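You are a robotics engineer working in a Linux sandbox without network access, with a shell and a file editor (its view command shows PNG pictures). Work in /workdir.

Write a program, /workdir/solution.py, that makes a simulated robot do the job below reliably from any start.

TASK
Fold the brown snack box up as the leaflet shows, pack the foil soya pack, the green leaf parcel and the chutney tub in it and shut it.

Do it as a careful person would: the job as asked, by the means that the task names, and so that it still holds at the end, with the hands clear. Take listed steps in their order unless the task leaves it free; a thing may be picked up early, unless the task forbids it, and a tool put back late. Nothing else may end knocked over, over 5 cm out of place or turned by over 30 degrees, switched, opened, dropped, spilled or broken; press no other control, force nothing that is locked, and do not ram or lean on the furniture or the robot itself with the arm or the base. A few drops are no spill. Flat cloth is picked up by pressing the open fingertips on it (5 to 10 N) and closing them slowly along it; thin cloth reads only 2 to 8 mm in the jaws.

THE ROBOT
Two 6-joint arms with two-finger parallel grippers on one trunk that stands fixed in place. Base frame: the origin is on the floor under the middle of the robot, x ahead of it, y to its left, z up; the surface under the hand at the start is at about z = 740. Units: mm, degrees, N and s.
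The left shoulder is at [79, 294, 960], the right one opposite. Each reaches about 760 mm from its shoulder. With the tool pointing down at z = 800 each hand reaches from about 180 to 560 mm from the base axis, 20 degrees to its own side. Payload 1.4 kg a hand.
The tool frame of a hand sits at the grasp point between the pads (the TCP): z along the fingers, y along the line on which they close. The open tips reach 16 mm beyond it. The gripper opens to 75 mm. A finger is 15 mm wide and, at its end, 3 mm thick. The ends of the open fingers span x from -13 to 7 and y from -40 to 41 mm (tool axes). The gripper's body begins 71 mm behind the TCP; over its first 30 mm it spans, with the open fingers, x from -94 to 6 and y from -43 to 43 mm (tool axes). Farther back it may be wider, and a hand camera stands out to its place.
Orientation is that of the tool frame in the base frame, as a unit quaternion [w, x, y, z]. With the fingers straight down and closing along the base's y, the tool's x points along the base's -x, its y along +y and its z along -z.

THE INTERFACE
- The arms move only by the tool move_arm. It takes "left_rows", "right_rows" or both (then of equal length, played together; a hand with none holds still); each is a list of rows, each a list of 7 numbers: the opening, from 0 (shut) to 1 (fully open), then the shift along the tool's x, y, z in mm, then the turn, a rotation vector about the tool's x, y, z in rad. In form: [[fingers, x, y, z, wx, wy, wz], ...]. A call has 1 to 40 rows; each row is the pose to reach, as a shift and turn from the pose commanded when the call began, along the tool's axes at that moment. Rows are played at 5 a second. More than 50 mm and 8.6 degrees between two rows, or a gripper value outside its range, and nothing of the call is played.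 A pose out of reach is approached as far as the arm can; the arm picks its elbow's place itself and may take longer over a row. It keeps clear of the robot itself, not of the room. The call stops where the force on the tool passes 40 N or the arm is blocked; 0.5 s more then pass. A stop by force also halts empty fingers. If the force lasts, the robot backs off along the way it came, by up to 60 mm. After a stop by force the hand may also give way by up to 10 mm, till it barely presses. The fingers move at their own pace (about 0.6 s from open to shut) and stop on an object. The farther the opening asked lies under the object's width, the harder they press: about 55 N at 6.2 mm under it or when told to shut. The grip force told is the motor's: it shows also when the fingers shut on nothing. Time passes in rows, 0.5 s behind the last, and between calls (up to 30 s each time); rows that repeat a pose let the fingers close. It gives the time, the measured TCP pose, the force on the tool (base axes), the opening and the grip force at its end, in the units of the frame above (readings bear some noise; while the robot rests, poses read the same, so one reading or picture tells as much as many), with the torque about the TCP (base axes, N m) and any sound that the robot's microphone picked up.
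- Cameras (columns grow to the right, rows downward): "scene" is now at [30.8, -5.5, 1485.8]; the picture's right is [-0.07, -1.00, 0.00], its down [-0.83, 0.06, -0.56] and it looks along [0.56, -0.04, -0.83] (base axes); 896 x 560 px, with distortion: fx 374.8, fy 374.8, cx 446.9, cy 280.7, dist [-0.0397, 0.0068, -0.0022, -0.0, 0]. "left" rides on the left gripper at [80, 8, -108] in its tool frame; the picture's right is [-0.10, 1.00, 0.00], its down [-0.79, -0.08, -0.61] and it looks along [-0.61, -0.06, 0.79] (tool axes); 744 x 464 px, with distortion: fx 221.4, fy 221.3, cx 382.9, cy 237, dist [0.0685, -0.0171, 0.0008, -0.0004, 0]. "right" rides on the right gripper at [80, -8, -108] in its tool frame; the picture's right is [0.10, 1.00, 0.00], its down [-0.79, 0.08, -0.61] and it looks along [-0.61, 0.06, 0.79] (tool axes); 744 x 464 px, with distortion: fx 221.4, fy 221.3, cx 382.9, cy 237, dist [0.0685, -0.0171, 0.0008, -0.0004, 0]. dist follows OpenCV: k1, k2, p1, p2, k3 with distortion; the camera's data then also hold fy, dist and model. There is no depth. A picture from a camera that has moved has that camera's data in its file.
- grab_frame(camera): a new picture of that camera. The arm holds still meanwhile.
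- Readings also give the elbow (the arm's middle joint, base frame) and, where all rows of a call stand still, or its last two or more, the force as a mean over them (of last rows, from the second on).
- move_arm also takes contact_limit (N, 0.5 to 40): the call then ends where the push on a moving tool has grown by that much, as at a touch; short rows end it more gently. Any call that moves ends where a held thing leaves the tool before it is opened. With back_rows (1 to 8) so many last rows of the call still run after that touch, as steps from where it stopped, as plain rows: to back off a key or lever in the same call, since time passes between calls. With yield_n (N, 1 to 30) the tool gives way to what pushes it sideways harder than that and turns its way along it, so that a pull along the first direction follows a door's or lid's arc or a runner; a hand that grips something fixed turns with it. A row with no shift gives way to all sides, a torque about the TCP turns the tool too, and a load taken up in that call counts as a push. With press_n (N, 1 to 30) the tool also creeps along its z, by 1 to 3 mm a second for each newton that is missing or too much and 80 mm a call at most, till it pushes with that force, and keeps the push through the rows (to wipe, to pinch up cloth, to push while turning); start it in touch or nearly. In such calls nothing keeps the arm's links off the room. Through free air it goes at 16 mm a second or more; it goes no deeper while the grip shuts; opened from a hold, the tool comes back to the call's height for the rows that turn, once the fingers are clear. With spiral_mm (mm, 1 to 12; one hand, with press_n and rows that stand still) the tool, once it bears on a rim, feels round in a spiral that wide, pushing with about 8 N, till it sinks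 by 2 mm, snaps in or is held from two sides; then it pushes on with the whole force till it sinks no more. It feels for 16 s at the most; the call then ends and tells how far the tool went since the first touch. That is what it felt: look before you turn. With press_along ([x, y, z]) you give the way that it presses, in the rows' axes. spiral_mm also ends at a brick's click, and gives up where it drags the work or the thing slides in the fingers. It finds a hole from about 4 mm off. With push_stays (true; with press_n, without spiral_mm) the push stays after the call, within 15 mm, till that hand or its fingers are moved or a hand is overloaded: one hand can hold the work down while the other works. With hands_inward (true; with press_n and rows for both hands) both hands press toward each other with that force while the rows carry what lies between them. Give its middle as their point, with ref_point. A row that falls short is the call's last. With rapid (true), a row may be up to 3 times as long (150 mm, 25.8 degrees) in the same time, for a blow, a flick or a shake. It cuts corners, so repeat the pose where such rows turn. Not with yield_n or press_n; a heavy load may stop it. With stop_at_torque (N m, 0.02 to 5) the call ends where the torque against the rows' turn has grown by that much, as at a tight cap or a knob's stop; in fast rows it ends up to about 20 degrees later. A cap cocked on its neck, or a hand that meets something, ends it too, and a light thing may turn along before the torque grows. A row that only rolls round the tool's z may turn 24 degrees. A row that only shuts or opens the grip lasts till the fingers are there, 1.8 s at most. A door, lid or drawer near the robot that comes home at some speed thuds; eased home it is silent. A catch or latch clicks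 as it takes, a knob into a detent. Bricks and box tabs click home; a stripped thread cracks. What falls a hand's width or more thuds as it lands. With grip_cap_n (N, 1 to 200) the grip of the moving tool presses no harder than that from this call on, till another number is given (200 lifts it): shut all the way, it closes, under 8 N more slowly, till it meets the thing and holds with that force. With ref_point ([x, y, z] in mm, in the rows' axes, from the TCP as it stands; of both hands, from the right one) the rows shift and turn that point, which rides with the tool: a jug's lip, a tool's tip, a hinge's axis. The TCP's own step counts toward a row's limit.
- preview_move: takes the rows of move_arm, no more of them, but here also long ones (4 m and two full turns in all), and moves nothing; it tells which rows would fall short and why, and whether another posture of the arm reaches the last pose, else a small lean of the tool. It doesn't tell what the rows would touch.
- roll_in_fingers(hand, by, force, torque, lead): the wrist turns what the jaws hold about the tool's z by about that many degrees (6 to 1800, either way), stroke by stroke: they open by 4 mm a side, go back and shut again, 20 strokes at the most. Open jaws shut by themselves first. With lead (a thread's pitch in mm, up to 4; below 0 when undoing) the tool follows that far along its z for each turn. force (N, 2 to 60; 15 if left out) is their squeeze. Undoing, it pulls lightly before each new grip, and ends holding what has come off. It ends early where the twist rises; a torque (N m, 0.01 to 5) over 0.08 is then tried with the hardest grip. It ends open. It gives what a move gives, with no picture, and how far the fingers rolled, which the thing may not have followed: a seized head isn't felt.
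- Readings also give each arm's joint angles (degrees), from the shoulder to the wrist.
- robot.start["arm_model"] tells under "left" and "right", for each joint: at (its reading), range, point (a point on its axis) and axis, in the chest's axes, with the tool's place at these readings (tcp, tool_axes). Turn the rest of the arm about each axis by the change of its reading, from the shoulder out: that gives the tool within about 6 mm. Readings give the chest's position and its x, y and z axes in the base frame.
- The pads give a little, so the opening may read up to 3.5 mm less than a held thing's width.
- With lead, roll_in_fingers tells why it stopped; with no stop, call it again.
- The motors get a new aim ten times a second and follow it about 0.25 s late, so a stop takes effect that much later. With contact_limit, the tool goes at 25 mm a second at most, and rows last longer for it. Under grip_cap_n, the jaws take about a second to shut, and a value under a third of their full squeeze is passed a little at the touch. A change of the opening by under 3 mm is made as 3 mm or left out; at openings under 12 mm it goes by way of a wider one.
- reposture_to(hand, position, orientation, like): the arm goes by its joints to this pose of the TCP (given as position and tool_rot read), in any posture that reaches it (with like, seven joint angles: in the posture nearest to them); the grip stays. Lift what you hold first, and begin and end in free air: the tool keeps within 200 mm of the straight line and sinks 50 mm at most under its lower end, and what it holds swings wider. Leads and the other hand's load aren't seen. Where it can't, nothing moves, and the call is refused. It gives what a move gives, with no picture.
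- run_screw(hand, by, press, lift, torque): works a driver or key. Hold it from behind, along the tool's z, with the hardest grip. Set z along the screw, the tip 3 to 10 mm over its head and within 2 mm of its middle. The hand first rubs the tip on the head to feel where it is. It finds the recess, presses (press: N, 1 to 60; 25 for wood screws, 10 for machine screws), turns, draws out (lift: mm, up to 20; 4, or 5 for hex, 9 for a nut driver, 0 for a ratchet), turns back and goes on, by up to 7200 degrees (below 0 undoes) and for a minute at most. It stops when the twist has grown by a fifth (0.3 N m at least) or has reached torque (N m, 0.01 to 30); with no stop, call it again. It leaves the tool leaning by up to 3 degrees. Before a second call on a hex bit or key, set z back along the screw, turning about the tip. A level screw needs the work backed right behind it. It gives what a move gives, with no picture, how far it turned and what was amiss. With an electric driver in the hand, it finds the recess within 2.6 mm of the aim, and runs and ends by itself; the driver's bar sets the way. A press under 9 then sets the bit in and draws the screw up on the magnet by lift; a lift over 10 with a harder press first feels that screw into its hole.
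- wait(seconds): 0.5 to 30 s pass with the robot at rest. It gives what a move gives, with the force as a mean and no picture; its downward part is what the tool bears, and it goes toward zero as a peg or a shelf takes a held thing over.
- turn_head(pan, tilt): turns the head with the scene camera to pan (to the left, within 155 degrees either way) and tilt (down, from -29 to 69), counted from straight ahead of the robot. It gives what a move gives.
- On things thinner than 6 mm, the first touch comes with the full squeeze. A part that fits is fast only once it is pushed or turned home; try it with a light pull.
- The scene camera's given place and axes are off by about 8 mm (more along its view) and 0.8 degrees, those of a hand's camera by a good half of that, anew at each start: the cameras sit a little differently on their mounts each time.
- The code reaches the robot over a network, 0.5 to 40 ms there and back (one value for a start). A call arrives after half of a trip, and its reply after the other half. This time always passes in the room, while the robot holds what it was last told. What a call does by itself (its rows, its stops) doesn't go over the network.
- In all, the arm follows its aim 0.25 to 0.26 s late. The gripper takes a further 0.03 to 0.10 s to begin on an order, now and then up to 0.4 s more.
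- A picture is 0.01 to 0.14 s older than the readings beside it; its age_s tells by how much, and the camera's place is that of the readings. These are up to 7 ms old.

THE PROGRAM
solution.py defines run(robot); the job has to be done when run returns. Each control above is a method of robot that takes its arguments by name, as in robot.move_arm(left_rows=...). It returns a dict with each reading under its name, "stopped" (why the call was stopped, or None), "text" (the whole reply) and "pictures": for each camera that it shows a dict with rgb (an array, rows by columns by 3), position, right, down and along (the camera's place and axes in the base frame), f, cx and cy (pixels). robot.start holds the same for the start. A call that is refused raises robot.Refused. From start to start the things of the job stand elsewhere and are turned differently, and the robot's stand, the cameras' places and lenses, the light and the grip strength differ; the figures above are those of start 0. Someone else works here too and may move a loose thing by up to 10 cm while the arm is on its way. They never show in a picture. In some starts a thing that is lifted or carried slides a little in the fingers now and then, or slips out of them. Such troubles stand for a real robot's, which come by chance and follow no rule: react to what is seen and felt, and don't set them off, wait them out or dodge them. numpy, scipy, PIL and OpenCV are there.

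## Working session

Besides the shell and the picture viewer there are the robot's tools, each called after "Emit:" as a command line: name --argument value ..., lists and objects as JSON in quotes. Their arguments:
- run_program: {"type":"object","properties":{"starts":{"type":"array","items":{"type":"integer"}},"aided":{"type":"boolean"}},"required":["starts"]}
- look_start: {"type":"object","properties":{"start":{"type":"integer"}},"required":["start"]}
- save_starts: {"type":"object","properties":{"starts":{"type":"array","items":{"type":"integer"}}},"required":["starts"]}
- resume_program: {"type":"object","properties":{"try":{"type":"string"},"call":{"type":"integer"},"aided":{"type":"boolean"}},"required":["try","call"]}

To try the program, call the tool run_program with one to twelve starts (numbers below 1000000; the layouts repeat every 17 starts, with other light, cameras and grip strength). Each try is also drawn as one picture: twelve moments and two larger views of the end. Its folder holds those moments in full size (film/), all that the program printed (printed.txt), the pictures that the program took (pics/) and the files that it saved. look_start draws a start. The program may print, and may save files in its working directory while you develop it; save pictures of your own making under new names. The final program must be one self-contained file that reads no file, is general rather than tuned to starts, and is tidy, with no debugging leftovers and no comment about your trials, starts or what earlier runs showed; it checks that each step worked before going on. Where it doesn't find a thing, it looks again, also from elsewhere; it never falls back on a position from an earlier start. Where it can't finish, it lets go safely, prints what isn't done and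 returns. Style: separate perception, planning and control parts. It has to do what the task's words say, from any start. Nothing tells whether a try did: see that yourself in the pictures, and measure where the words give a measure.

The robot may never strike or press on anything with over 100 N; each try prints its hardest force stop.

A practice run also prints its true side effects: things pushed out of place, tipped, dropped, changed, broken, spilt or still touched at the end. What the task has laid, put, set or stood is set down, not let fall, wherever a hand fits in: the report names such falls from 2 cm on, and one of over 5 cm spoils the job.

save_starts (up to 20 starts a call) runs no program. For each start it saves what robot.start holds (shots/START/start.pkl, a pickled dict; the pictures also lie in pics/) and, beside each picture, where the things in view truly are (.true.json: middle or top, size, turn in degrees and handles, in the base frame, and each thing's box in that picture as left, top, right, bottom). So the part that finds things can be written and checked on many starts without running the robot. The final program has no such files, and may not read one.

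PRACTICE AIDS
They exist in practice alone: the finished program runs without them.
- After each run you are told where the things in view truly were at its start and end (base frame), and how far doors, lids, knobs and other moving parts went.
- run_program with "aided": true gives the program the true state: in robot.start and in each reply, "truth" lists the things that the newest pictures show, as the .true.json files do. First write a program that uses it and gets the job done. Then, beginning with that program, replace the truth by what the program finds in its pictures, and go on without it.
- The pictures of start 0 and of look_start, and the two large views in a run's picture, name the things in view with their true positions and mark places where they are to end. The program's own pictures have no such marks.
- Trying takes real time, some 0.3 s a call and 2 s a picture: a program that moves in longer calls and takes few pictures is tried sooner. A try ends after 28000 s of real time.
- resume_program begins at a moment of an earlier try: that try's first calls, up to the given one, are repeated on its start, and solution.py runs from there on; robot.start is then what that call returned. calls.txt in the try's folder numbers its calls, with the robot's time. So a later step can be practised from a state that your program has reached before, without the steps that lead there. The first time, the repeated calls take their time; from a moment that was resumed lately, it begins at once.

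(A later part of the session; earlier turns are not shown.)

```bash
cd /workdir; ls; wc -l src/*; cat src/a_geometry.py
```

```text
dev
pics
runs
shots
solution.py
src
start0
   375 src/a_geometry.py
   398 src/b_perception.py
   371 src/c_planning.py
   417 src/d_manoeuvres.py
   272 src/e_control.py
   282 src/f_job.py
  2115 total
"""Fold a snack box from its flat blank, pack three items in it and shut it.

The file has five parts: geometry (poses, the arms, the box), perception, planning, control and
the job itself. Units are mm, degrees and N.
"""
import re
from contextlib import suppress
from copy import copy
from functools import cached_property, lru_cache
from itertools import cycle, product

import cv2
import numpy as np
from scipy.ndimage import map_coordinates
from scipy.spatial.transform import Rotation

# ======================================================================================
# Geometry: poses, arm kinematics and the model of the box
# ======================================================================================

X, Y, Z = np.eye(3)
HANDS = ("left", "right")
SIDE = {"left": 1, "right": -1}
OTHER = {"left": "right", "right": "left"}
TABLE_Z = 740.0
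LEAFLET_WIDTH = 420.0
JAW_SPAN = 75.0
TIP_LENGTH = 16.0


class Failed(Exception):
    """A step of the job could not be done."""


def unit(vectors):
    vectors = np.asarray(vectors, float)
    return vectors / (np.linalg.norm(vectors, axis=-1, keepdims=True) + 1e-12)


def dot(first, second):
    return np.sum(first * second, -1, keepdims=True)


def sin(degrees):
    return np.sin(np.radians(degrees))


def cos(degrees):
    return np.cos(np.radians(degrees))


def acos(ratio):
    return np.degrees(np.arccos(np.clip(ratio, -1, 1)))


def atan2(y, x):
    return np.degrees(np.arctan2(y, x))


def wrap(degrees, period=360):
    return (degrees + period / 2) % period - period / 2


def rotation(axis, degrees=1.0):
    return cv2.Rodrigues(np.radians(np.asarray(axis, float) * degrees))[0]


class Pose:
    """A rigid transform. Calling it maps points; `@` composes."""

    def __init__(self, p=(0, 0, 0), R=None):
        self.p = np.array(p, float)
        self.R = np.eye(3) if R is None else R

    def __call__(self, points):
        return np.asarray(points, float) @ self.R.T + self.p

    def __matmul__(self, other):
        return Pose(self(other.p), self.R @ other.R)

    def inverse(self):
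        return Pose(-self.R.T @ self.p, self.R.T)

    def shifted(self, shift):
        return Pose(self.p + shift, self.R)

    def nudged(self, step):
        """This pose after a shift and a turn along its own axes."""
        return self @ Pose(step[:3], rotation(step[3:]))

    def step_to(self, other):
        turn = Rotation.from_matrix(self.R.T @ other.R).as_rotvec()
        return np.r_[self.R.T @ (other.p - self.p), np.degrees(turn)]

    @property
    def yaw(self):
        return atan2(self.R[1, 0], self.R[0, 0])


def on_table(x, y, yaw):
    return Pose((x, y, TABLE_Z), rotation(Z, yaw))


def turn_about(point, axis, degrees):
    R = rotation(axis, degrees)
    return Pose(point - R @ np.asarray(point, float), R)


class Block:
    """A cuboid, given by the pose of its middle and its size."""

    def __init__(self, pose, size):
        self.pose, self.size = pose, np.array(size, float)

    def distances(self, points):
        """Below 0 for points inside."""
        outside = np.abs(self.pose.inverse()(points)) - self.size / 2
        return np.linalg.norm(np.maximum(outside, 0), axis=-1) + np.minimum(outside.max(-1), 0)

    @property
    def outline(self):
        return self.pose(self.size / 2 * list(product((-1, -0.5, 0, 0.5, 1), (-1, 0, 1), [0])))


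# ---- the arms ----
# These functions take one pose or a stack of them.

JOINT_RANGE = np.array([[-148, 173], [-88, 118], [2, 175], [-88, 88], [2, 178], [-118, 118]])
JOINT_STIFFNESS = np.array([80, 80, 80, 10, 10, 10.0])  # N m / rad
UPPER_ARM, FOREARM, WRIST_LINK, ELBOW_BEND = 264.0, 252.2, 74.0, 13.77
WRIST_IN_TOOL = np.array([-44.0, 0.0, -166.3])


def arm_root(hand):
    return np.array([60.0, 300.0 * SIDE[hand], 960.0])


def arm_chain(hand, joints):
    """The tool's pose, and a point on and the direction of each joint's axis."""
    side, q = SIDE[hand], np.transpose(joints)[..., None]
    radial, lateral = X * cos(q[0]) - side * Y * sin(q[0]), Y * cos(q[0]) + side * X * sin(q[0])

    def link(pitch):
        return radial * sin(pitch) + Z * cos(pitch)

    shoulder = arm_root(hand) + 20 * radial
    elbow = shoulder + UPPER_ARM * link(q[1])
    knuckle = elbow + FOREARM * link(q[1] + q[2] - ELBOW_BEND)
    ahead, across = link(q[1] + q[2] + q[3]), link(q[1] + q[2] + q[3] + 90)
    wrist = knuckle + WRIST_LINK * ahead
    swing, roll = side * (90 - q[4]), -side * q[5]
    sideways, fingers = lateral * cos(swing) + ahead * sin(swing), ahead * cos(swing) - lateral * sin(swing)
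    R = np.stack([across * cos(roll) + sideways * sin(roll), sideways * cos(roll) - across * sin(roll), fingers], -1)
    points = np.stack(np.broadcast_arrays(arm_root(hand), shoulder, elbow, knuckle, wrist, wrist), -2)
    axes = np.stack(np.broadcast_arrays(-side * Z, lateral, lateral, lateral, -side * across, -side * fingers), -2)
    return Pose(wrist - R @ WRIST_IN_TOOL, R), points, axes


def arm_joints(hand, tool, offsets=0.0):
    """The joint readings for a tool pose, and how far they stay inside the arm's limits."""
    side = SIDE[hand]
    wrist = tool.p + tool.R @ WRIST_IN_TOOL - arm_root(hand)
    heading = atan2(wrist[..., 1:2], wrist[..., :1])
    radial, lateral = X * cos(heading) + Y * sin(heading), Y * cos(heading) - X * sin(heading)
    fingers = tool.R[..., 2]
    pitch = atan2(dot(fingers, radial), fingers[..., 2:]) % 360
    reach, height = dot(wrist, radial) - WRIST_LINK * sin(pitch) - 20, wrist[..., 2:] - WRIST_LINK * cos(pitch)
    span = np.hypot(reach, height)
    shoulder = 90 - atan2(height, reach) - acos((UPPER_ARM**2 + span**2 - FOREARM**2) / (2 * UPPER_ARM * span))
    elbow = 180 + ELBOW_BEND - acos((UPPER_ARM**2 + FOREARM**2 - span**2) / (2 * UPPER_ARM * FOREARM))
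    across = radial * cos(pitch) - Z * sin(pitch)
    q = np.concatenate([-side * heading, shoulder, elbow, pitch - shoulder - elbow,
                        90 + side * (90 - acos(dot(fingers, lateral))),
                        side * atan2(dot(across, tool.R[..., 1]), dot(across, tool.R[..., 0]))], -1) - offsets
    margins = [q - JOINT_RANGE[:, 0], JOINT_RANGE[:, 1] - q, (UPPER_ARM + FOREARM - span) / 2]
    return q, np.concatenate(margins, -1).min(-1)


def load_strain(hand, joints, point, force, moment):
    """The degrees by which the joints give when a point of the tool exerts a force and a moment (N m)."""
    tool, points, axes = arm_chain(hand, joints)
    place = tool.p + (tool.R @ point[..., None])[..., 0]
    moments = np.cross(place[..., None, :] - points, force[..., None, :]) / 1000 + moment[..., None, :]
    return np.degrees(np.sum(moments * axes, -1) / JOINT_STIFFNESS)


# ---- the box ----
# Its frame lies on the table under the middle of the base: u across the box toward its left side,
# v toward the front wall, z up.

CARD = 3.0
SIDE_U, SIDE_EDGE, EAR_V, EAR_END = 86.7, 139.1, 88.0, 148.1
WALL_V, WALL_TOP_V, INNER_V, INNER_END = 91.5, 144.5, 151.5, 202.5
LID_V, FLAP_V, FLAP_END, WING_U, WING_EDGE = -145.0, -317.5, -361.3, 82.0, 126.7

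HALF_OUTLINE = [(30.5, 202.4), (32, 205.4), (62, 205.4), (63.5, 202.4), (80.9, 202.4), (83.7, 151.5),
                (89.5, 148.1), (127.3, 148.1), (137.3, 128), (137.3, 89), (139.1, 88), (139.1, -88), (137.2, -89),
                (137.2, -128), (127.3, -148.1), (100, -148.1), (90, -149), (98.9, -158.1), (109, -169),
                (119, -184.7), (126.7, -200.3), (126.7, -292.8), (84.1, -309.4), (76.9, -317.4), (65.4, -361.3)]
OUTLINE = np.array(HALF_OUTLINE + [(-u, v) for u, v in HALF_OUTLINE[::-1]], float)


def outline_samples(spacing=4.0):
    """Points along the straight stretches of the blank's outline, with their outward normals."""
    points, normals = [], []
    for a, b in zip(OUTLINE, np.roll(OUTLINE, -1, 0)):
        length, along = np.linalg.norm(b - a), unit(b - a)
        if length > 14:
            for s in np.linspace(3, length - 3, int(length / spacing)):
                points.append([*(a + s * along), 0])
                normals.append([-along[1], along[0], 0])
    return np.array(points), np.array(normals)


class Panel:
    """A flat part of the blank that turns about a crease on its parent."""

    def __init__(self, parent, crease, heading, corners):
        self.parent = parent
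        self.crease = Pose((*crease, 0), rotation(Z, heading))  # x leads out along the unfolded panel
        self.corners = np.array([(u, v, CARD / 2) for u, v in corners], float)
        self.length = self.crease.inverse()(self.corners)[:, 0].max()
        normals = unit(np.cross(np.roll(self.corners, -1, 0) - self.corners, Z))
        self.normals = normals * np.sign(np.sum(normals * (self.corners - self.corners.mean(0)), 1))[:, None]
        edges = np.c_[self.normals, -np.sum(self.corners * self.normals, 1)]
        self.planes = np.vstack([[0, 0, 1, -CARD / 2], np.resize(edges, (6, 4))])  # its own, then those of its edges


def make_panels():
    def strip(v0, half0, v1, half1):
        return [(half0, v0), (half1, v1), (-half1, v1), (-half0, v0)]

    panels = {
        "base": Panel(None, (0, 0), 0, strip(-WALL_V, SIDE_U, WALL_V, SIDE_U)),
        "front wall": Panel("base", (0, WALL_V), 90, strip(WALL_V, 88, WALL_TOP_V, 88)),
        "wall top": Panel("front wall", (0, WALL_TOP_V), 90, strip(WALL_TOP_V, 84, INNER_V, 84)),
        "inner wall": Panel("wall top", (0, INNER_V), 90, strip(INNER_V, 83.7, INNER_END, 81)),
        "back wall": Panel("base", (0, -WALL_V), -90, strip(-WALL_V, 86.7, LID_V, 86.7)),
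        "lid": Panel("back wall", (0, LID_V), -90, strip(LID_V, WING_U, FLAP_V, WING_U)),
        "flap": Panel("lid", (0, FLAP_V), -90, strip(FLAP_V, 77, FLAP_END, 65.4)),
    }
    wing = [(WING_U, -150), (99, -158), (119, -185), (WING_EDGE, -200), (WING_EDGE, -293), (WING_U, -310)]
    ear = [(89.5, EAR_V), (137.3, EAR_V), (137.3, 128), (127.3, EAR_END), (89.5, EAR_END)]
    for name, sign in (("left", 1), ("right", -1)):
        heading = 90 - 90 * sign
        side = [(SIDE_U, EAR_V), (SIDE_EDGE, EAR_V), (SIDE_EDGE, -EAR_V), (SIDE_U, -EAR_V)]
        panels[name + " side"] = Panel("base", (sign * SIDE_U, 0), heading, np.multiply(side, [sign, 1]))
        panels[name + " wing"] = Panel("lid", (sign * WING_U, -246), heading, np.multiply(wing, [sign, 1]))
        for end, way in (("front", 1), ("back", -1)):
            panels[f"{name} {end} ear"] = Panel(name + " side", (sign * 113.4, way * EAR_V), 90 * way,
                                                np.multiply(ear, [sign, way]))
    return panels


PANELS = make_panels()
SIDES = ("right side", "left side")
FRONT_STRIP = ("front wall", "wall top", "inner wall")
LID_PARTS = ("back wall", "lid", "flap", "left wing", "right wing")


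def carried_by(names):
    """These panels and all that hang on them."""
    children = [name for name, panel in PANELS.items() if panel.parent in names]
    return [*names, *carried_by(children)] if children else list(names)


@lru_cache(maxsize=20000)
def folded_panel(name, angles):
    """A panel's placement, planes and corners in the box's frame, for the creases from it down to the base."""
    panel, placement = PANELS[name], Pose()
    if panel.parent:
        fold = turn_about(panel.crease(CARD / 2 * Z), -panel.crease.R[:, 1], angles[0])
        placement = folded_panel(panel.parent, angles[1:])[0] @ fold
    normals = panel.planes[:, :3] @ placement.R.T
    return placement, np.c_[normals, panel.planes[:, 3] - normals @ placement.p], placement(panel.corners)


class Box:
    """Where the box lies and how far each of its creases is folded."""

    def __init__(self, pose, angles=None):
        self.pose = pose
        self.angles = {**dict.fromkeys(PANELS, 0.0), **(angles or {})}

    def folded(self, angles):
        return Box(self.pose, {**self.angles, **angles})

    def moved(self, pose):
        return Box(pose, self.angles)

    def lineage(self, name):
        return () if name == "base" else (self.angles[name], *self.lineage(PANELS[name].parent))

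    def placement(self, name):
        """Maps points of the flat blank on this panel to where they are now."""
        return self.pose @ folded_panel(name, self.lineage(name))[0]

    def crease(self, name, along=0.0):
        """The frame of a panel's crease, fixed to its parent: x outward, y along it, z to the inside."""
        return self.placement(PANELS[name].parent) @ PANELS[name].crease @ Pose(along * Y)

    def corners(self, name):
        return self.placement(name)(PANELS[name].corners)

    @cached_property
    def parts(self):
        return [folded_panel(name, self.lineage(name)) for name in PANELS]

    @cached_property
    def raised(self):
        """For each panel, whether it stands off the table."""
        return np.array([corners[:, 2].max() > 8 for _, _, corners in self.parts])

    @property
    def landmarks(self):
        """Points well inside the base, its walls and the flat lid, through which no table should be seen."""
        base, lid = (0.85 * corners + 0.15 * corners.mean(0) for corners in map(self.corners, ("base", "lid")))
        rings = [base] + [lid] * int(self.angles["back wall"] < 5) + [base + 42 * Z] * int(self.angles["front wall"] > 80)
        return np.vstack([np.linspace(ring, np.roll(ring, 1, 0), 10, endpoint=False).reshape(-1, 3) for ring in rings])

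    def offsets(self, points):
        """For each panel and point: its height over the panel, then how far it is beyond each edge."""
        planes = np.array([planes for _, planes, _ in self.parts])
        return planes[..., :3] @ self.pose.inverse()(points).T + planes[..., 3:]

    def distances(self, points):
        """From each panel to each point."""
        offsets = self.offsets(points)
        return np.hypot(offsets[:, 0], np.maximum(offsets[:, 1:].max(1), 0)) - CARD / 2


class Rim:
    """Points along the edges and creases of all panels."""

    def __init__(self, spacing):
        rows, self.names = [], []
        for name, panel in PANELS.items():
            hinges = [child.crease.inverse() for child in PANELS.values() if child.parent == name]
            for a, b, normal in zip(panel.corners, np.roll(panel.corners, -1, 0), panel.normals):
                count = int(np.linalg.norm(b - a) / spacing)
                if all(abs(hinge((a + b) / 2)[0]) > 1 for hinge in hinges):
                    on_crease = abs(panel.crease.inverse()((a + b) / 2)[0]) < 1
                    rows += [(a + (k + 0.5) / count * (b - a), unit(b - a), normal, on_crease) for k in range(count)]
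                    self.names += [name] * count
        self.points, self.along, self.outward, self.on_crease = map(np.array, zip(*rows))
        self.owner = np.array([list(PANELS).index(name) for name in self.names])

    def of(self, box):
        """The points on a box, with the directions along the edge and out of the panel."""
        R = box.pose.R @ np.array([placement.R for placement, _, _ in box.parts])
        p = box.pose([placement.p for placement, _, _ in box.parts])
        points, along, outward = np.einsum("nij,knj->kni", R[self.owner], [self.points, self.along, self.outward])
        return points + p[self.owner], along, outward


COARSE_RIM = Rim(22.0)


# ---- the things to pack ----

ITEM_HEIGHT = 21.0
TUB, SOYA, LEAF = "chutney tub", "foil soya pack", "green leaf parcel"
ITEM_SIZES = {TUB: (48.0, 48.0), SOYA: (106.0, 54.0), LEAF: (110.0, 40.0)}


class Item(Block):
    """One of the things to pack. Its foot is the pose under its middle, x along its length."""

    def __init__(self, name, foot):
        super().__init__(foot.shifted(ITEM_HEIGHT / 2 * Z), (*ITEM_SIZES[name], ITEM_HEIGHT))
        self.name, self.foot, self.width = name, foot, ITEM_SIZES[name][1]

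    @property
    def landmarks(self):
        return Block(self.pose, self.size - [26, 18, 0]).outline
```

```bash
cd /workdir; cat src/b_perception.py
```

```text
# ======================================================================================
# Perception
# ======================================================================================

class Picture:
    """A camera picture with its lens model. Without a better pose, it takes the one the robot gives."""

    TABLE_COLOUR = np.float32([80, 104, 88])  # light and colour cast are scaled to give this

    def __init__(self, data, camera=None):
        self.focal = np.array([data["f"], data.get("fy", data["f"])], float)
        self.centre = np.array([data["cx"], data["cy"]], float)
        self.dist = np.array(data.get("dist", np.zeros(5)), float)
        axes = np.array([data["right"], data["down"], data["along"]], float).T
        self.camera = camera or Pose(data["position"], Rotation.from_matrix(axes).as_matrix())
        rgb = cv2.GaussianBlur(np.asarray(data["rgb"], np.float32), (0, 0), 0.7)
        greenish = (rgb[..., 1] > np.max(rgb * [1.14, 0, 1], 2) + 3) & (rgb[..., 2] > 0.65 * rgb[..., 1])
        self.rgb = rgb * self.TABLE_COLOUR / np.median(rgb[greenish], 0) if greenish.mean() > 0.02 else rgb
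        red, green = self.rgb[..., 0], self.rgb[..., 1]
        self.warmth = (red - green) / (red + green + 20)  # above 0 on card, below 0 on the table
        self.light = np.log(red + green + 30)
        self.unhidden = np.ones(red.shape, np.uint8)

    @cached_property
    def masks(self):
        red, green, blue = np.moveaxis(self.rgb, 2, 0)
        leaf = (green > 1.2 * red) & (blue < 0.93 * red)
        table = (self.warmth < -0.06) & (blue < 1.1 * green) & (green > 40) & ~leaf
        pale = (self.warmth > -0.05) & (blue > 0.73 * red) & (green > 120)
        card = (self.warmth > 0.055) & (self.warmth < 0.25) & ~pale
        return {"leaf": leaf, "table": table, "pale": pale, "card": card, "red": self.warmth > 0.25,
                "bare table": cv2.erode(table.astype(np.uint8), disc(7))}

    def shows(self, colour, points):
        """Whether the picture has this colour at each point."""
        return sample(self.masks[colour].astype(np.float32), self.project(points)) > 0.5

    def hide(self, centres, radii):
        """Note that nothing can be seen behind these balls."""
        sizes = radii * self.focal[0] / np.maximum(self.camera.inverse()(centres)[:, 2], 100)
        for pixel, size in zip(self.project(centres), sizes):
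            cv2.circle(self.unhidden, np.int32(pixel).tolist(), int(size), 0, -1)

    def project(self, points, camera=None):
        """The pixels of points; those that are not in front of the camera land far outside."""
        local = (camera or self.camera).inverse()(points)
        in_front = local[..., 2] > 0.42 * np.linalg.norm(local, axis=-1)
        depth = np.where(in_front, local[..., 2], np.inf)
        x, y = local[..., 0] / depth, local[..., 1] / depth
        k1, k2, p1, p2, k3 = self.dist
        r2 = x * x + y * y
        scale = 1 + r2 * (k1 + r2 * (k2 + r2 * k3))
        bent = np.stack([x * scale + 2 * p1 * x * y + p2 * (r2 + 2 * x * x),
                         y * scale + p1 * (r2 + 2 * y * y) + 2 * p2 * x * y], -1)
        return np.where(in_front[..., None], bent * self.focal + self.centre, -1000.0)

    def image_normals(self, points, along, outward, camera=None):
        """Pixels of edge points, and the directions in the picture that lead out across the edge."""
        pixels, ahead, beside = self.project([points, points + along, points + outward], camera)
        tangent, normal = unit(ahead - pixels), beside - pixels
        return pixels, unit(normal - tangent * dot(normal, tangent))


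def sample(image, pixels, order=1):
    return map_coordinates(image, [pixels[..., 1], pixels[..., 0]], order=order, cval=0)


def robust_fit(residuals, x, prior, scale, rounds=4):
    """Gauss-Newton with Cauchy weights and a zero-mean prior. Gives the fit and its covariance."""
    x = np.array(x, float)
    stiffness = np.diag(1 / np.square(np.asarray(prior, float)))
    for _ in range(rounds):
        r = residuals(x)
        J = np.stack([(residuals(x + step) - r) / 0.01 for step in np.eye(len(x)) * 0.01], 1)
        weighted = J / (1 + (r / scale)**2)[:, None]
        covariance = np.linalg.inv(weighted.T @ J + stiffness)
        x -= covariance @ (weighted.T @ r + stiffness @ x)
    return x, covariance


def card_edges(picture, pixels, normals, reach):
    """Where card gives way to table along each normal, and whether it does."""
    steps = np.arange(-reach - 3, reach + 3.1, 0.5)
    lines = sample(picture.warmth, pixels[:, None] + normals[:, None] * steps[:, None])
    inner, outer = lines[:, :-12], lines[:, 12:]
    fall = np.where((inner > 0.03) & (outer < -0.04), lines[:, 4:-8] - lines[:, 8:-4], 0)
    rows, best = np.arange(len(pixels)), fall.argmax(1)
    inner, outer = inner[rows, best, None], outer[rows, best, None]
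    cover = np.clip((lines[rows[:, None], best[:, None] + np.arange(13)] - outer) / (inner - outer + 1e-9), 0, 1)
    offset = steps[best] + (cover.sum(1) - 0.5) / 2
    return pixels + normals * offset[:, None], fall[rows, best] > 0.04


def locate_camera(picture, guess, prior=(20, 20, 20, 6, 6, 6), reaches=(26, 16, 8, 4, 3, 2)):
    """A camera's pose in the frame of the flat blank and its covariance, or None."""
    points, outward = outline_samples()
    points[:, 2] = CARD * (np.sum((guess.p - points) * outward, 1) < 0)
    x = np.zeros(6)
    for reach in reaches:
        pixels, normals = picture.image_normals(points, np.cross(Z, outward), outward, guess.nudged(x))
        edges, found = card_edges(picture, pixels, normals, reach)
        if found.sum() < 60:
            return None

        def misses(x):
            return np.sum((picture.project(points[found], guess.nudged(x)) - edges[found]) * normals[found], 1)

        x, covariance = robust_fit(misses, x, prior, 0.3 + reach / 8)
    if np.mean(np.abs(misses(x)) < 1) < 0.75:
        return None
    return guess.nudged(x), covariance


def locate_mount(pictures, guess):
    """A hand camera's true pose in its tool frame, from the outline of the open fingers."""
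    corners = np.array([(6, 56.6, -35), (6, 44.6, -4), (6, 42.1, 15), (7.6, 38.3, 16), (7.6, 39.7, 16),
                        (7.6, 37.5, 16), (-5.7, 37.5, 16), (-31.2, 37.5, -20)]) - [1.5, 0, 0.8]
    points, along = [], []
    for side in (1, -1):
        finger = corners * [1, side, 1]
        for a, b, count in ((0, 1, 8), (1, 2, 8), (4, 3, 3), (5, 6, 5), (6, 7, 12)):
            points += [finger[a] + t * (finger[b] - finger[a]) for t in np.linspace(0.2, 0.8, count)]
            along += [side * unit(finger[b] - finger[a])] * count
    points, along = np.array(points), np.array(along)
    picture = pictures[0]
    brightness = np.mean([p.rgb.max(2) for p in pictures], 0)
    x = np.zeros(6)
    for reach in (22, 14, 8, 4, 3):
        pixels = picture.project(points, guess.nudged(x))
        normals = unit(picture.project(points + along, guess.nudged(x)) - pixels)[:, ::-1] * [-1, 1]
        steps = np.arange(-reach, reach + 0.1, 0.25)
        lines = sample(brightness, pixels[:, None] + normals[:, None] * steps[:, None], order=3)
        edges = pixels + normals * steps[np.gradient(lines, axis=1).argmax(1), None]
        x, _ = robust_fit(lambda x: 2 * np.sum((picture.project(points, guess.nudged(x)) - edges) * normals, 1),
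                          x, [5, 5, 5, 0.4, 0.4, 0.4], reach / 2)
    return guess.nudged(x)


class ArmCalibration:
    """Tells where a tool truly is from where its motors read it.

    The model has an offset for each joint, an error of the arm's root, give under the arm's own
    weight and a correction of the camera's mount. It is fitted to views of the flat blank.
    """

    PRIOR = np.r_[[2.5] * 6, 16, 10, 2, 0.4, 1.0, 1.0, 0.7, 6.0, [1.2] * 3, [0.2] * 3]
    SCATTER = np.diag(np.square([0.7, 0.7, 0.7, 0.15, 0.15, 0.15]))

    def __init__(self, hand, mount):
        self.hand, self.mount = hand, mount
        self.params = np.zeros(len(self.PRIOR))
        self.views = []

    def sag(self, q, params):
        tool, points, axes = arm_chain(self.hand, q)
        return -np.cross(axes, tool([-25, 0, -100]) - points)[:, 2] / 1000 * np.repeat(params[12:14], 3)

    def true_pose(self, q, params=None):
        params = self.params if params is None else params
        tool = arm_chain(self.hand, q + params[:6] + self.sag(q, params))[0]
        root = Pose(arm_root(self.hand))
        return root.nudged(params[6:12]) @ root.inverse() @ tool

    def unbent_joints(self, tool):
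        """The readings for a true pose of the tool if the arm had no weight, and their margin."""
        root = Pose(arm_root(self.hand))
        return arm_joints(self.hand, root @ root.nudged(self.params[6:12]).inverse() @ tool, self.params[:6])

    def joints_for(self, tool):
        """The readings at which the tool is truly at this pose."""
        q = self.unbent_joints(tool)[0]
        return q - self.sag(q, self.params)

    def camera(self, q, params=None):
        params = self.params if params is None else params
        return self.true_pose(q, params) @ self.mount.nudged(params[14:])

    def add_view(self, q, camera, covariance):
        whitening = np.linalg.inv(np.linalg.cholesky(0.25 * covariance + self.SCATTER))
        self.views.append((q, camera, whitening))

        def misses(params):
            return np.concatenate([w @ seen.step_to(self.camera(at, params)) for at, seen, w in self.views])

        for scale in (100, 3):
            self.params, _ = robust_fit(misses, self.params, self.PRIOR, scale, rounds=1)


def disc(diameter):
    return cv2.getStructuringElement(cv2.MORPH_ELLIPSE, (int(diameter) | 1,) * 2)


def contours(mask):
    """The outlines of a mask's patches, the largest first."""
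    found = cv2.findContours(mask.astype(np.uint8), cv2.RETR_EXTERNAL, cv2.CHAIN_APPROX_NONE)[0]
    return sorted(found, key=cv2.contourArea, reverse=True)


class TopView:
    """A picture as seen from straight above, for things at one height over the table."""

    STEP, CORNER = 1.5, np.array([100.0, -850.0])

    def __init__(self, picture, height=0.0):
        self.picture = picture
        cells = np.stack(np.meshgrid(np.arange(560), np.arange(1000)), -1)
        self.points = np.insert(self.CORNER + self.STEP * cells, 2, TABLE_Z + height, axis=-1)

    def mask(self, colour):
        return self.picture.shows(colour, self.points)

    def cleaned(self, mask, widest_gap, least_width):
        mask = cv2.morphologyEx(mask.astype(np.uint8), cv2.MORPH_CLOSE, disc(widest_gap / self.STEP))
        return cv2.morphologyEx(mask, cv2.MORPH_OPEN, disc(least_width / self.STEP)) > 0

    def outlines(self, mask):
        return [np.float32(self.CORNER + self.STEP * contour[:, 0]) for contour in contours(mask)]


def enclosing_rectangle(outline):
    """The pose (x along its length), length and width of the least rectangle round an outline."""
    middle, (first, second), yaw = cv2.minAreaRect(outline)
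    return on_table(*middle, wrap(yaw + 90 * (first < second), 180)), max(first, second), min(first, second)


def find_table(picture):
    """The space over and under the table's top, or None."""
    view = TopView(picture)
    patches = [patch for patch in view.outlines(view.cleaned(view.mask("table"), 0, 15)) if cv2.contourArea(patch) > 3e4]
    if not patches:
        return None
    pose, length, width = enclosing_rectangle(np.vstack(patches))
    return Block(pose, (length, width, 1000))


def find_leaflet(picture, table):
    """The leaflet's board, which leans back from its lower edge; or None."""
    view = TopView(picture)
    patches = view.outlines(view.cleaned(view.mask("pale") & (table.distances(view.points) < 0), 12, 0))
    if not patches or cv2.contourArea(patches[0]) < 1e4:
        return None
    hull = cv2.approxPolyDP(cv2.convexHull(patches[0]), 5, True)[:, 0]
    left, right = max(zip(hull, np.roll(hull, -1, 0)), key=lambda edge: edge[0][1] - edge[1][1])
    board = on_table(*(left + right) / 2, atan2(*(left - right)[::-1]) - 90) @ Pose(R=rotation(Y, 30))
    doubt = abs(np.linalg.norm(left - right) - LEAFLET_WIDTH)  # either end may have been missed by so much
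    return Block(board @ Pose((70, 0, 150)), (150, LEAFLET_WIDTH + doubt + 14, 320))


def find_blank(picture, table):
    """The rough pose of the flat blank, or None."""
    view = TopView(picture)
    patches = view.outlines(view.cleaned(view.mask("card") & (table.distances(view.points) < 5), 12, 20))
    if not patches or cv2.contourArea(patches[0]) < 8e4:
        return None
    middle, _, _ = enclosing_rectangle(patches[0])
    return on_table(*middle.p[:2], wrap(middle.yaw - 90, 180)) @ Pose(-(INNER_END + FLAP_END) / 2 * Y)


def find_items(picture, table):
    """The things to pack that the picture shows whole, by name."""
    tops, middles = TopView(picture, ITEM_HEIGHT - 2), TopView(picture, ITEM_HEIGHT / 2)
    red = tops.mask("red")
    lid = tops.cleaned(red, 0, 22)
    label = (tops.mask("pale") | red) & (cv2.dilate(lid.astype(np.uint8), disc(5)) == 0)
    masks = {TUB: lid, SOYA: tops.cleaned(label, 10, 12), LEAF: middles.cleaned(middles.mask("leaf"), 12, 12)}
    items = {}
    for name, mask in masks.items():
        for pose, *size in map(enclosing_rectangle, tops.outlines(mask)):
            if np.abs(np.subtract(size, ITEM_SIZES[name])).max() < 20 and table.distances(pose.p) < 0:
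                items.setdefault(name, Item(name, on_table(*pose.p[:2], 0) if name == TUB else pose))
    return items


class BoxView:
    """Compares a model of the box with one picture."""

    RIM = Rim(6.0)

    def __init__(self, picture):
        self.picture = picture
        over_table = np.zeros(picture.warmth.shape, np.uint8)
        patches = [patch for patch in contours(picture.masks["table"]) if cv2.contourArea(patch) > 1500]
        if patches:
            cv2.fillConvexPoly(over_table, cv2.convexHull(np.vstack(patches)), 1)
        card = np.where(picture.masks["pale"], -1, np.clip((picture.warmth - 0.01) / 0.07, -1, over_table))
        self.evidence = card * picture.unhidden

    def cover(self, box):
        """The area of card less the area of table within the box's silhouette."""
        silhouette = np.zeros(self.evidence.shape, np.uint8)
        corners = box.pose([np.resize(corners, (6, 3)) for _, _, corners in box.parts])
        for panel, pixels in zip(PANELS.values(), self.picture.project(corners)):
            if pixels.min() > -1000:
                cv2.fillConvexPoly(silhouette, np.int32(16 * pixels[:len(panel.corners)]), 1, shift=4)
        left, top, width, height = cv2.boundingRect(silhouette)
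        window = np.s_[top:top + height, left:left + width]
        return np.sum(self.evidence[window] * silhouette[window])

    def visible_edges(self, box):
        """Which points of the rim the camera sees, their pixels and their normals in the picture."""
        points, along, outward = self.RIM.of(box)
        at_point, at_camera = box.offsets(points), box.offsets([self.picture.camera.p])
        share = at_point[:, :1] / (at_point[:, :1] - at_camera[:, :1] + 1e-9)
        crossing = (at_point + share * (at_camera - at_point))[:, 1:].max(1)
        hidden = (share[:, 0] > 0) & (share[:, 0] < 1) & (np.abs(at_point[:, 0]) > 2) & (crossing < 1)
        flat = np.array([box.angles[name] < 25 for name in PANELS])[self.RIM.owner]
        in_view = sample(self.picture.unhidden, self.picture.project(points), order=0) > 0
        seen = in_view & ~hidden.any(0) & ~(flat & self.RIM.on_crease)
        return seen, *self.picture.image_normals(points[seen], along[seen], outward[seen])

    def edge_strength(self, pixels, normals, reach):
        """Steps along each normal, and how much the picture looks like an edge of card there."""
        steps = np.arange(-reach - 1, reach + 1.1, 0.5)
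        line = pixels[:, None] + normals[:, None] * steps[:, None]
        warmth, light = sample(self.picture.warmth, line), sample(self.picture.light, line)
        cooling = np.maximum(warmth[:, :-4] - warmth[:, 4:], 0)
        return steps[2:-2], np.hypot(cooling / 0.07, (light[:, :-4] - light[:, 4:]) / 0.2)

    def agreement(self, box):
        """For each visible point of the rim: above 0 where the picture bears it out."""
        steps, strength = self.edge_strength(*self.visible_edges(box)[1:], 1.5)
        return np.max(np.tanh(strength**2) * (1 - (steps / 2.5)**2), 1) - 0.3

    def edge_misses(self, box, reach):
        """Finds the edges near the box's rim. Gives a function that tells by how much a box misses them."""
        seen, pixels, normals = self.visible_edges(box)
        steps, strength = self.edge_strength(pixels, normals, reach)
        weights = (strength / (strength.max(1, keepdims=True) + 1e-9))**6 + 1e-9
        weights *= np.abs(steps - steps[strength.argmax(1), None]) < 1.3
        edges = pixels + normals * (weights @ steps / weights.sum(1))[:, None]
        trust = np.clip(strength.max(1) - 0.4, 0, 1)
        return lambda other: trust * dot(self.picture.project(self.RIM.of(other)[0][seen]) - edges, normals)[:, 0]


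class BoxTracker:
    """Fits the pose and the creases of the box to pictures from several cameras."""

    MOVES = np.array([[x, y, 0, 0, 0, turn / 3] for x, y, turn in np.vstack([np.eye(3), -np.eye(3)])])

    def __init__(self, pictures):
        self.views = [BoxView(picture) for picture in pictures]

    def cover(self, box):
        return sum(view.cover(box) for view in self.views)

    def agreement(self, box):
        return np.concatenate([view.agreement(box) for view in self.views])

    def score(self, box):
        return self.cover(box) / 8 + self.agreement(box).sum()

    def slide_to_fit(self, box, steps):
        for step in steps:
            while True:
                best = max([box] + [box.moved(box.pose.nudged(step * move)) for move in self.MOVES], key=self.cover)
                if best is box:
                    break
                box = best
        return box

    def refine(self, box, free, reaches):
        def changed(x):
            return Box(box.pose.nudged([x[0], x[1], 0, 0, 0, x[2]]),
                       {**box.angles, **{name: box.angles[name] + turn for name, turn in zip(free, x[3:])}})

        x = np.zeros(3 + len(free))
        for reach in reaches:
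            measures = [view.edge_misses(changed(x), reach) for view in self.views]
            x, _ = robust_fit(lambda x: np.concatenate([misses(changed(x)) for misses in measures]),
                              x, [10, 10, 4] + [4] * len(free), 0.3 + reach / 6, rounds=2)
        return changed(x)

    def best_guess(self, box, doubts, measure):
        for guesses in doubts:
            box = max([box] + [box.folded(angles) for angles in guesses], key=measure)
        return box

    def fit_silhouette(self, box, doubts):
        for steps in ((32, 16, 8), (8, 4, 2)):
            box = self.refine(self.slide_to_fit(self.best_guess(box, doubts, self.cover), steps), [], (3,))
        return box

    def fit_edges(self, box, doubts):
        for reaches in ((9, 6, 4), (3,)):
            box = self.best_guess(self.refine(box, [], reaches), doubts, self.score)
        return self.refine(box, [name for guesses in doubts for name in guesses[0]], (3, 3, 2, 1.5))

    def track(self, box, doubts=()):
        """The box as it is now, from what it should be. Each doubt lists angles that some creases may have."""
        best = max((self.fit_edges(start, doubts) for start in (box, self.fit_silhouette(box, doubts))), key=self.score)
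        generator = np.random.default_rng(0)
        for spread in np.linspace(10, 30, 16):
            if self.agreement(best).mean() < 0.4:
                start = box.moved(best.pose.nudged(spread * generator.normal(size=3) @ self.MOVES[:3]))
                best = max(best, self.fit_edges(start, doubts), key=self.score)
        return best
```

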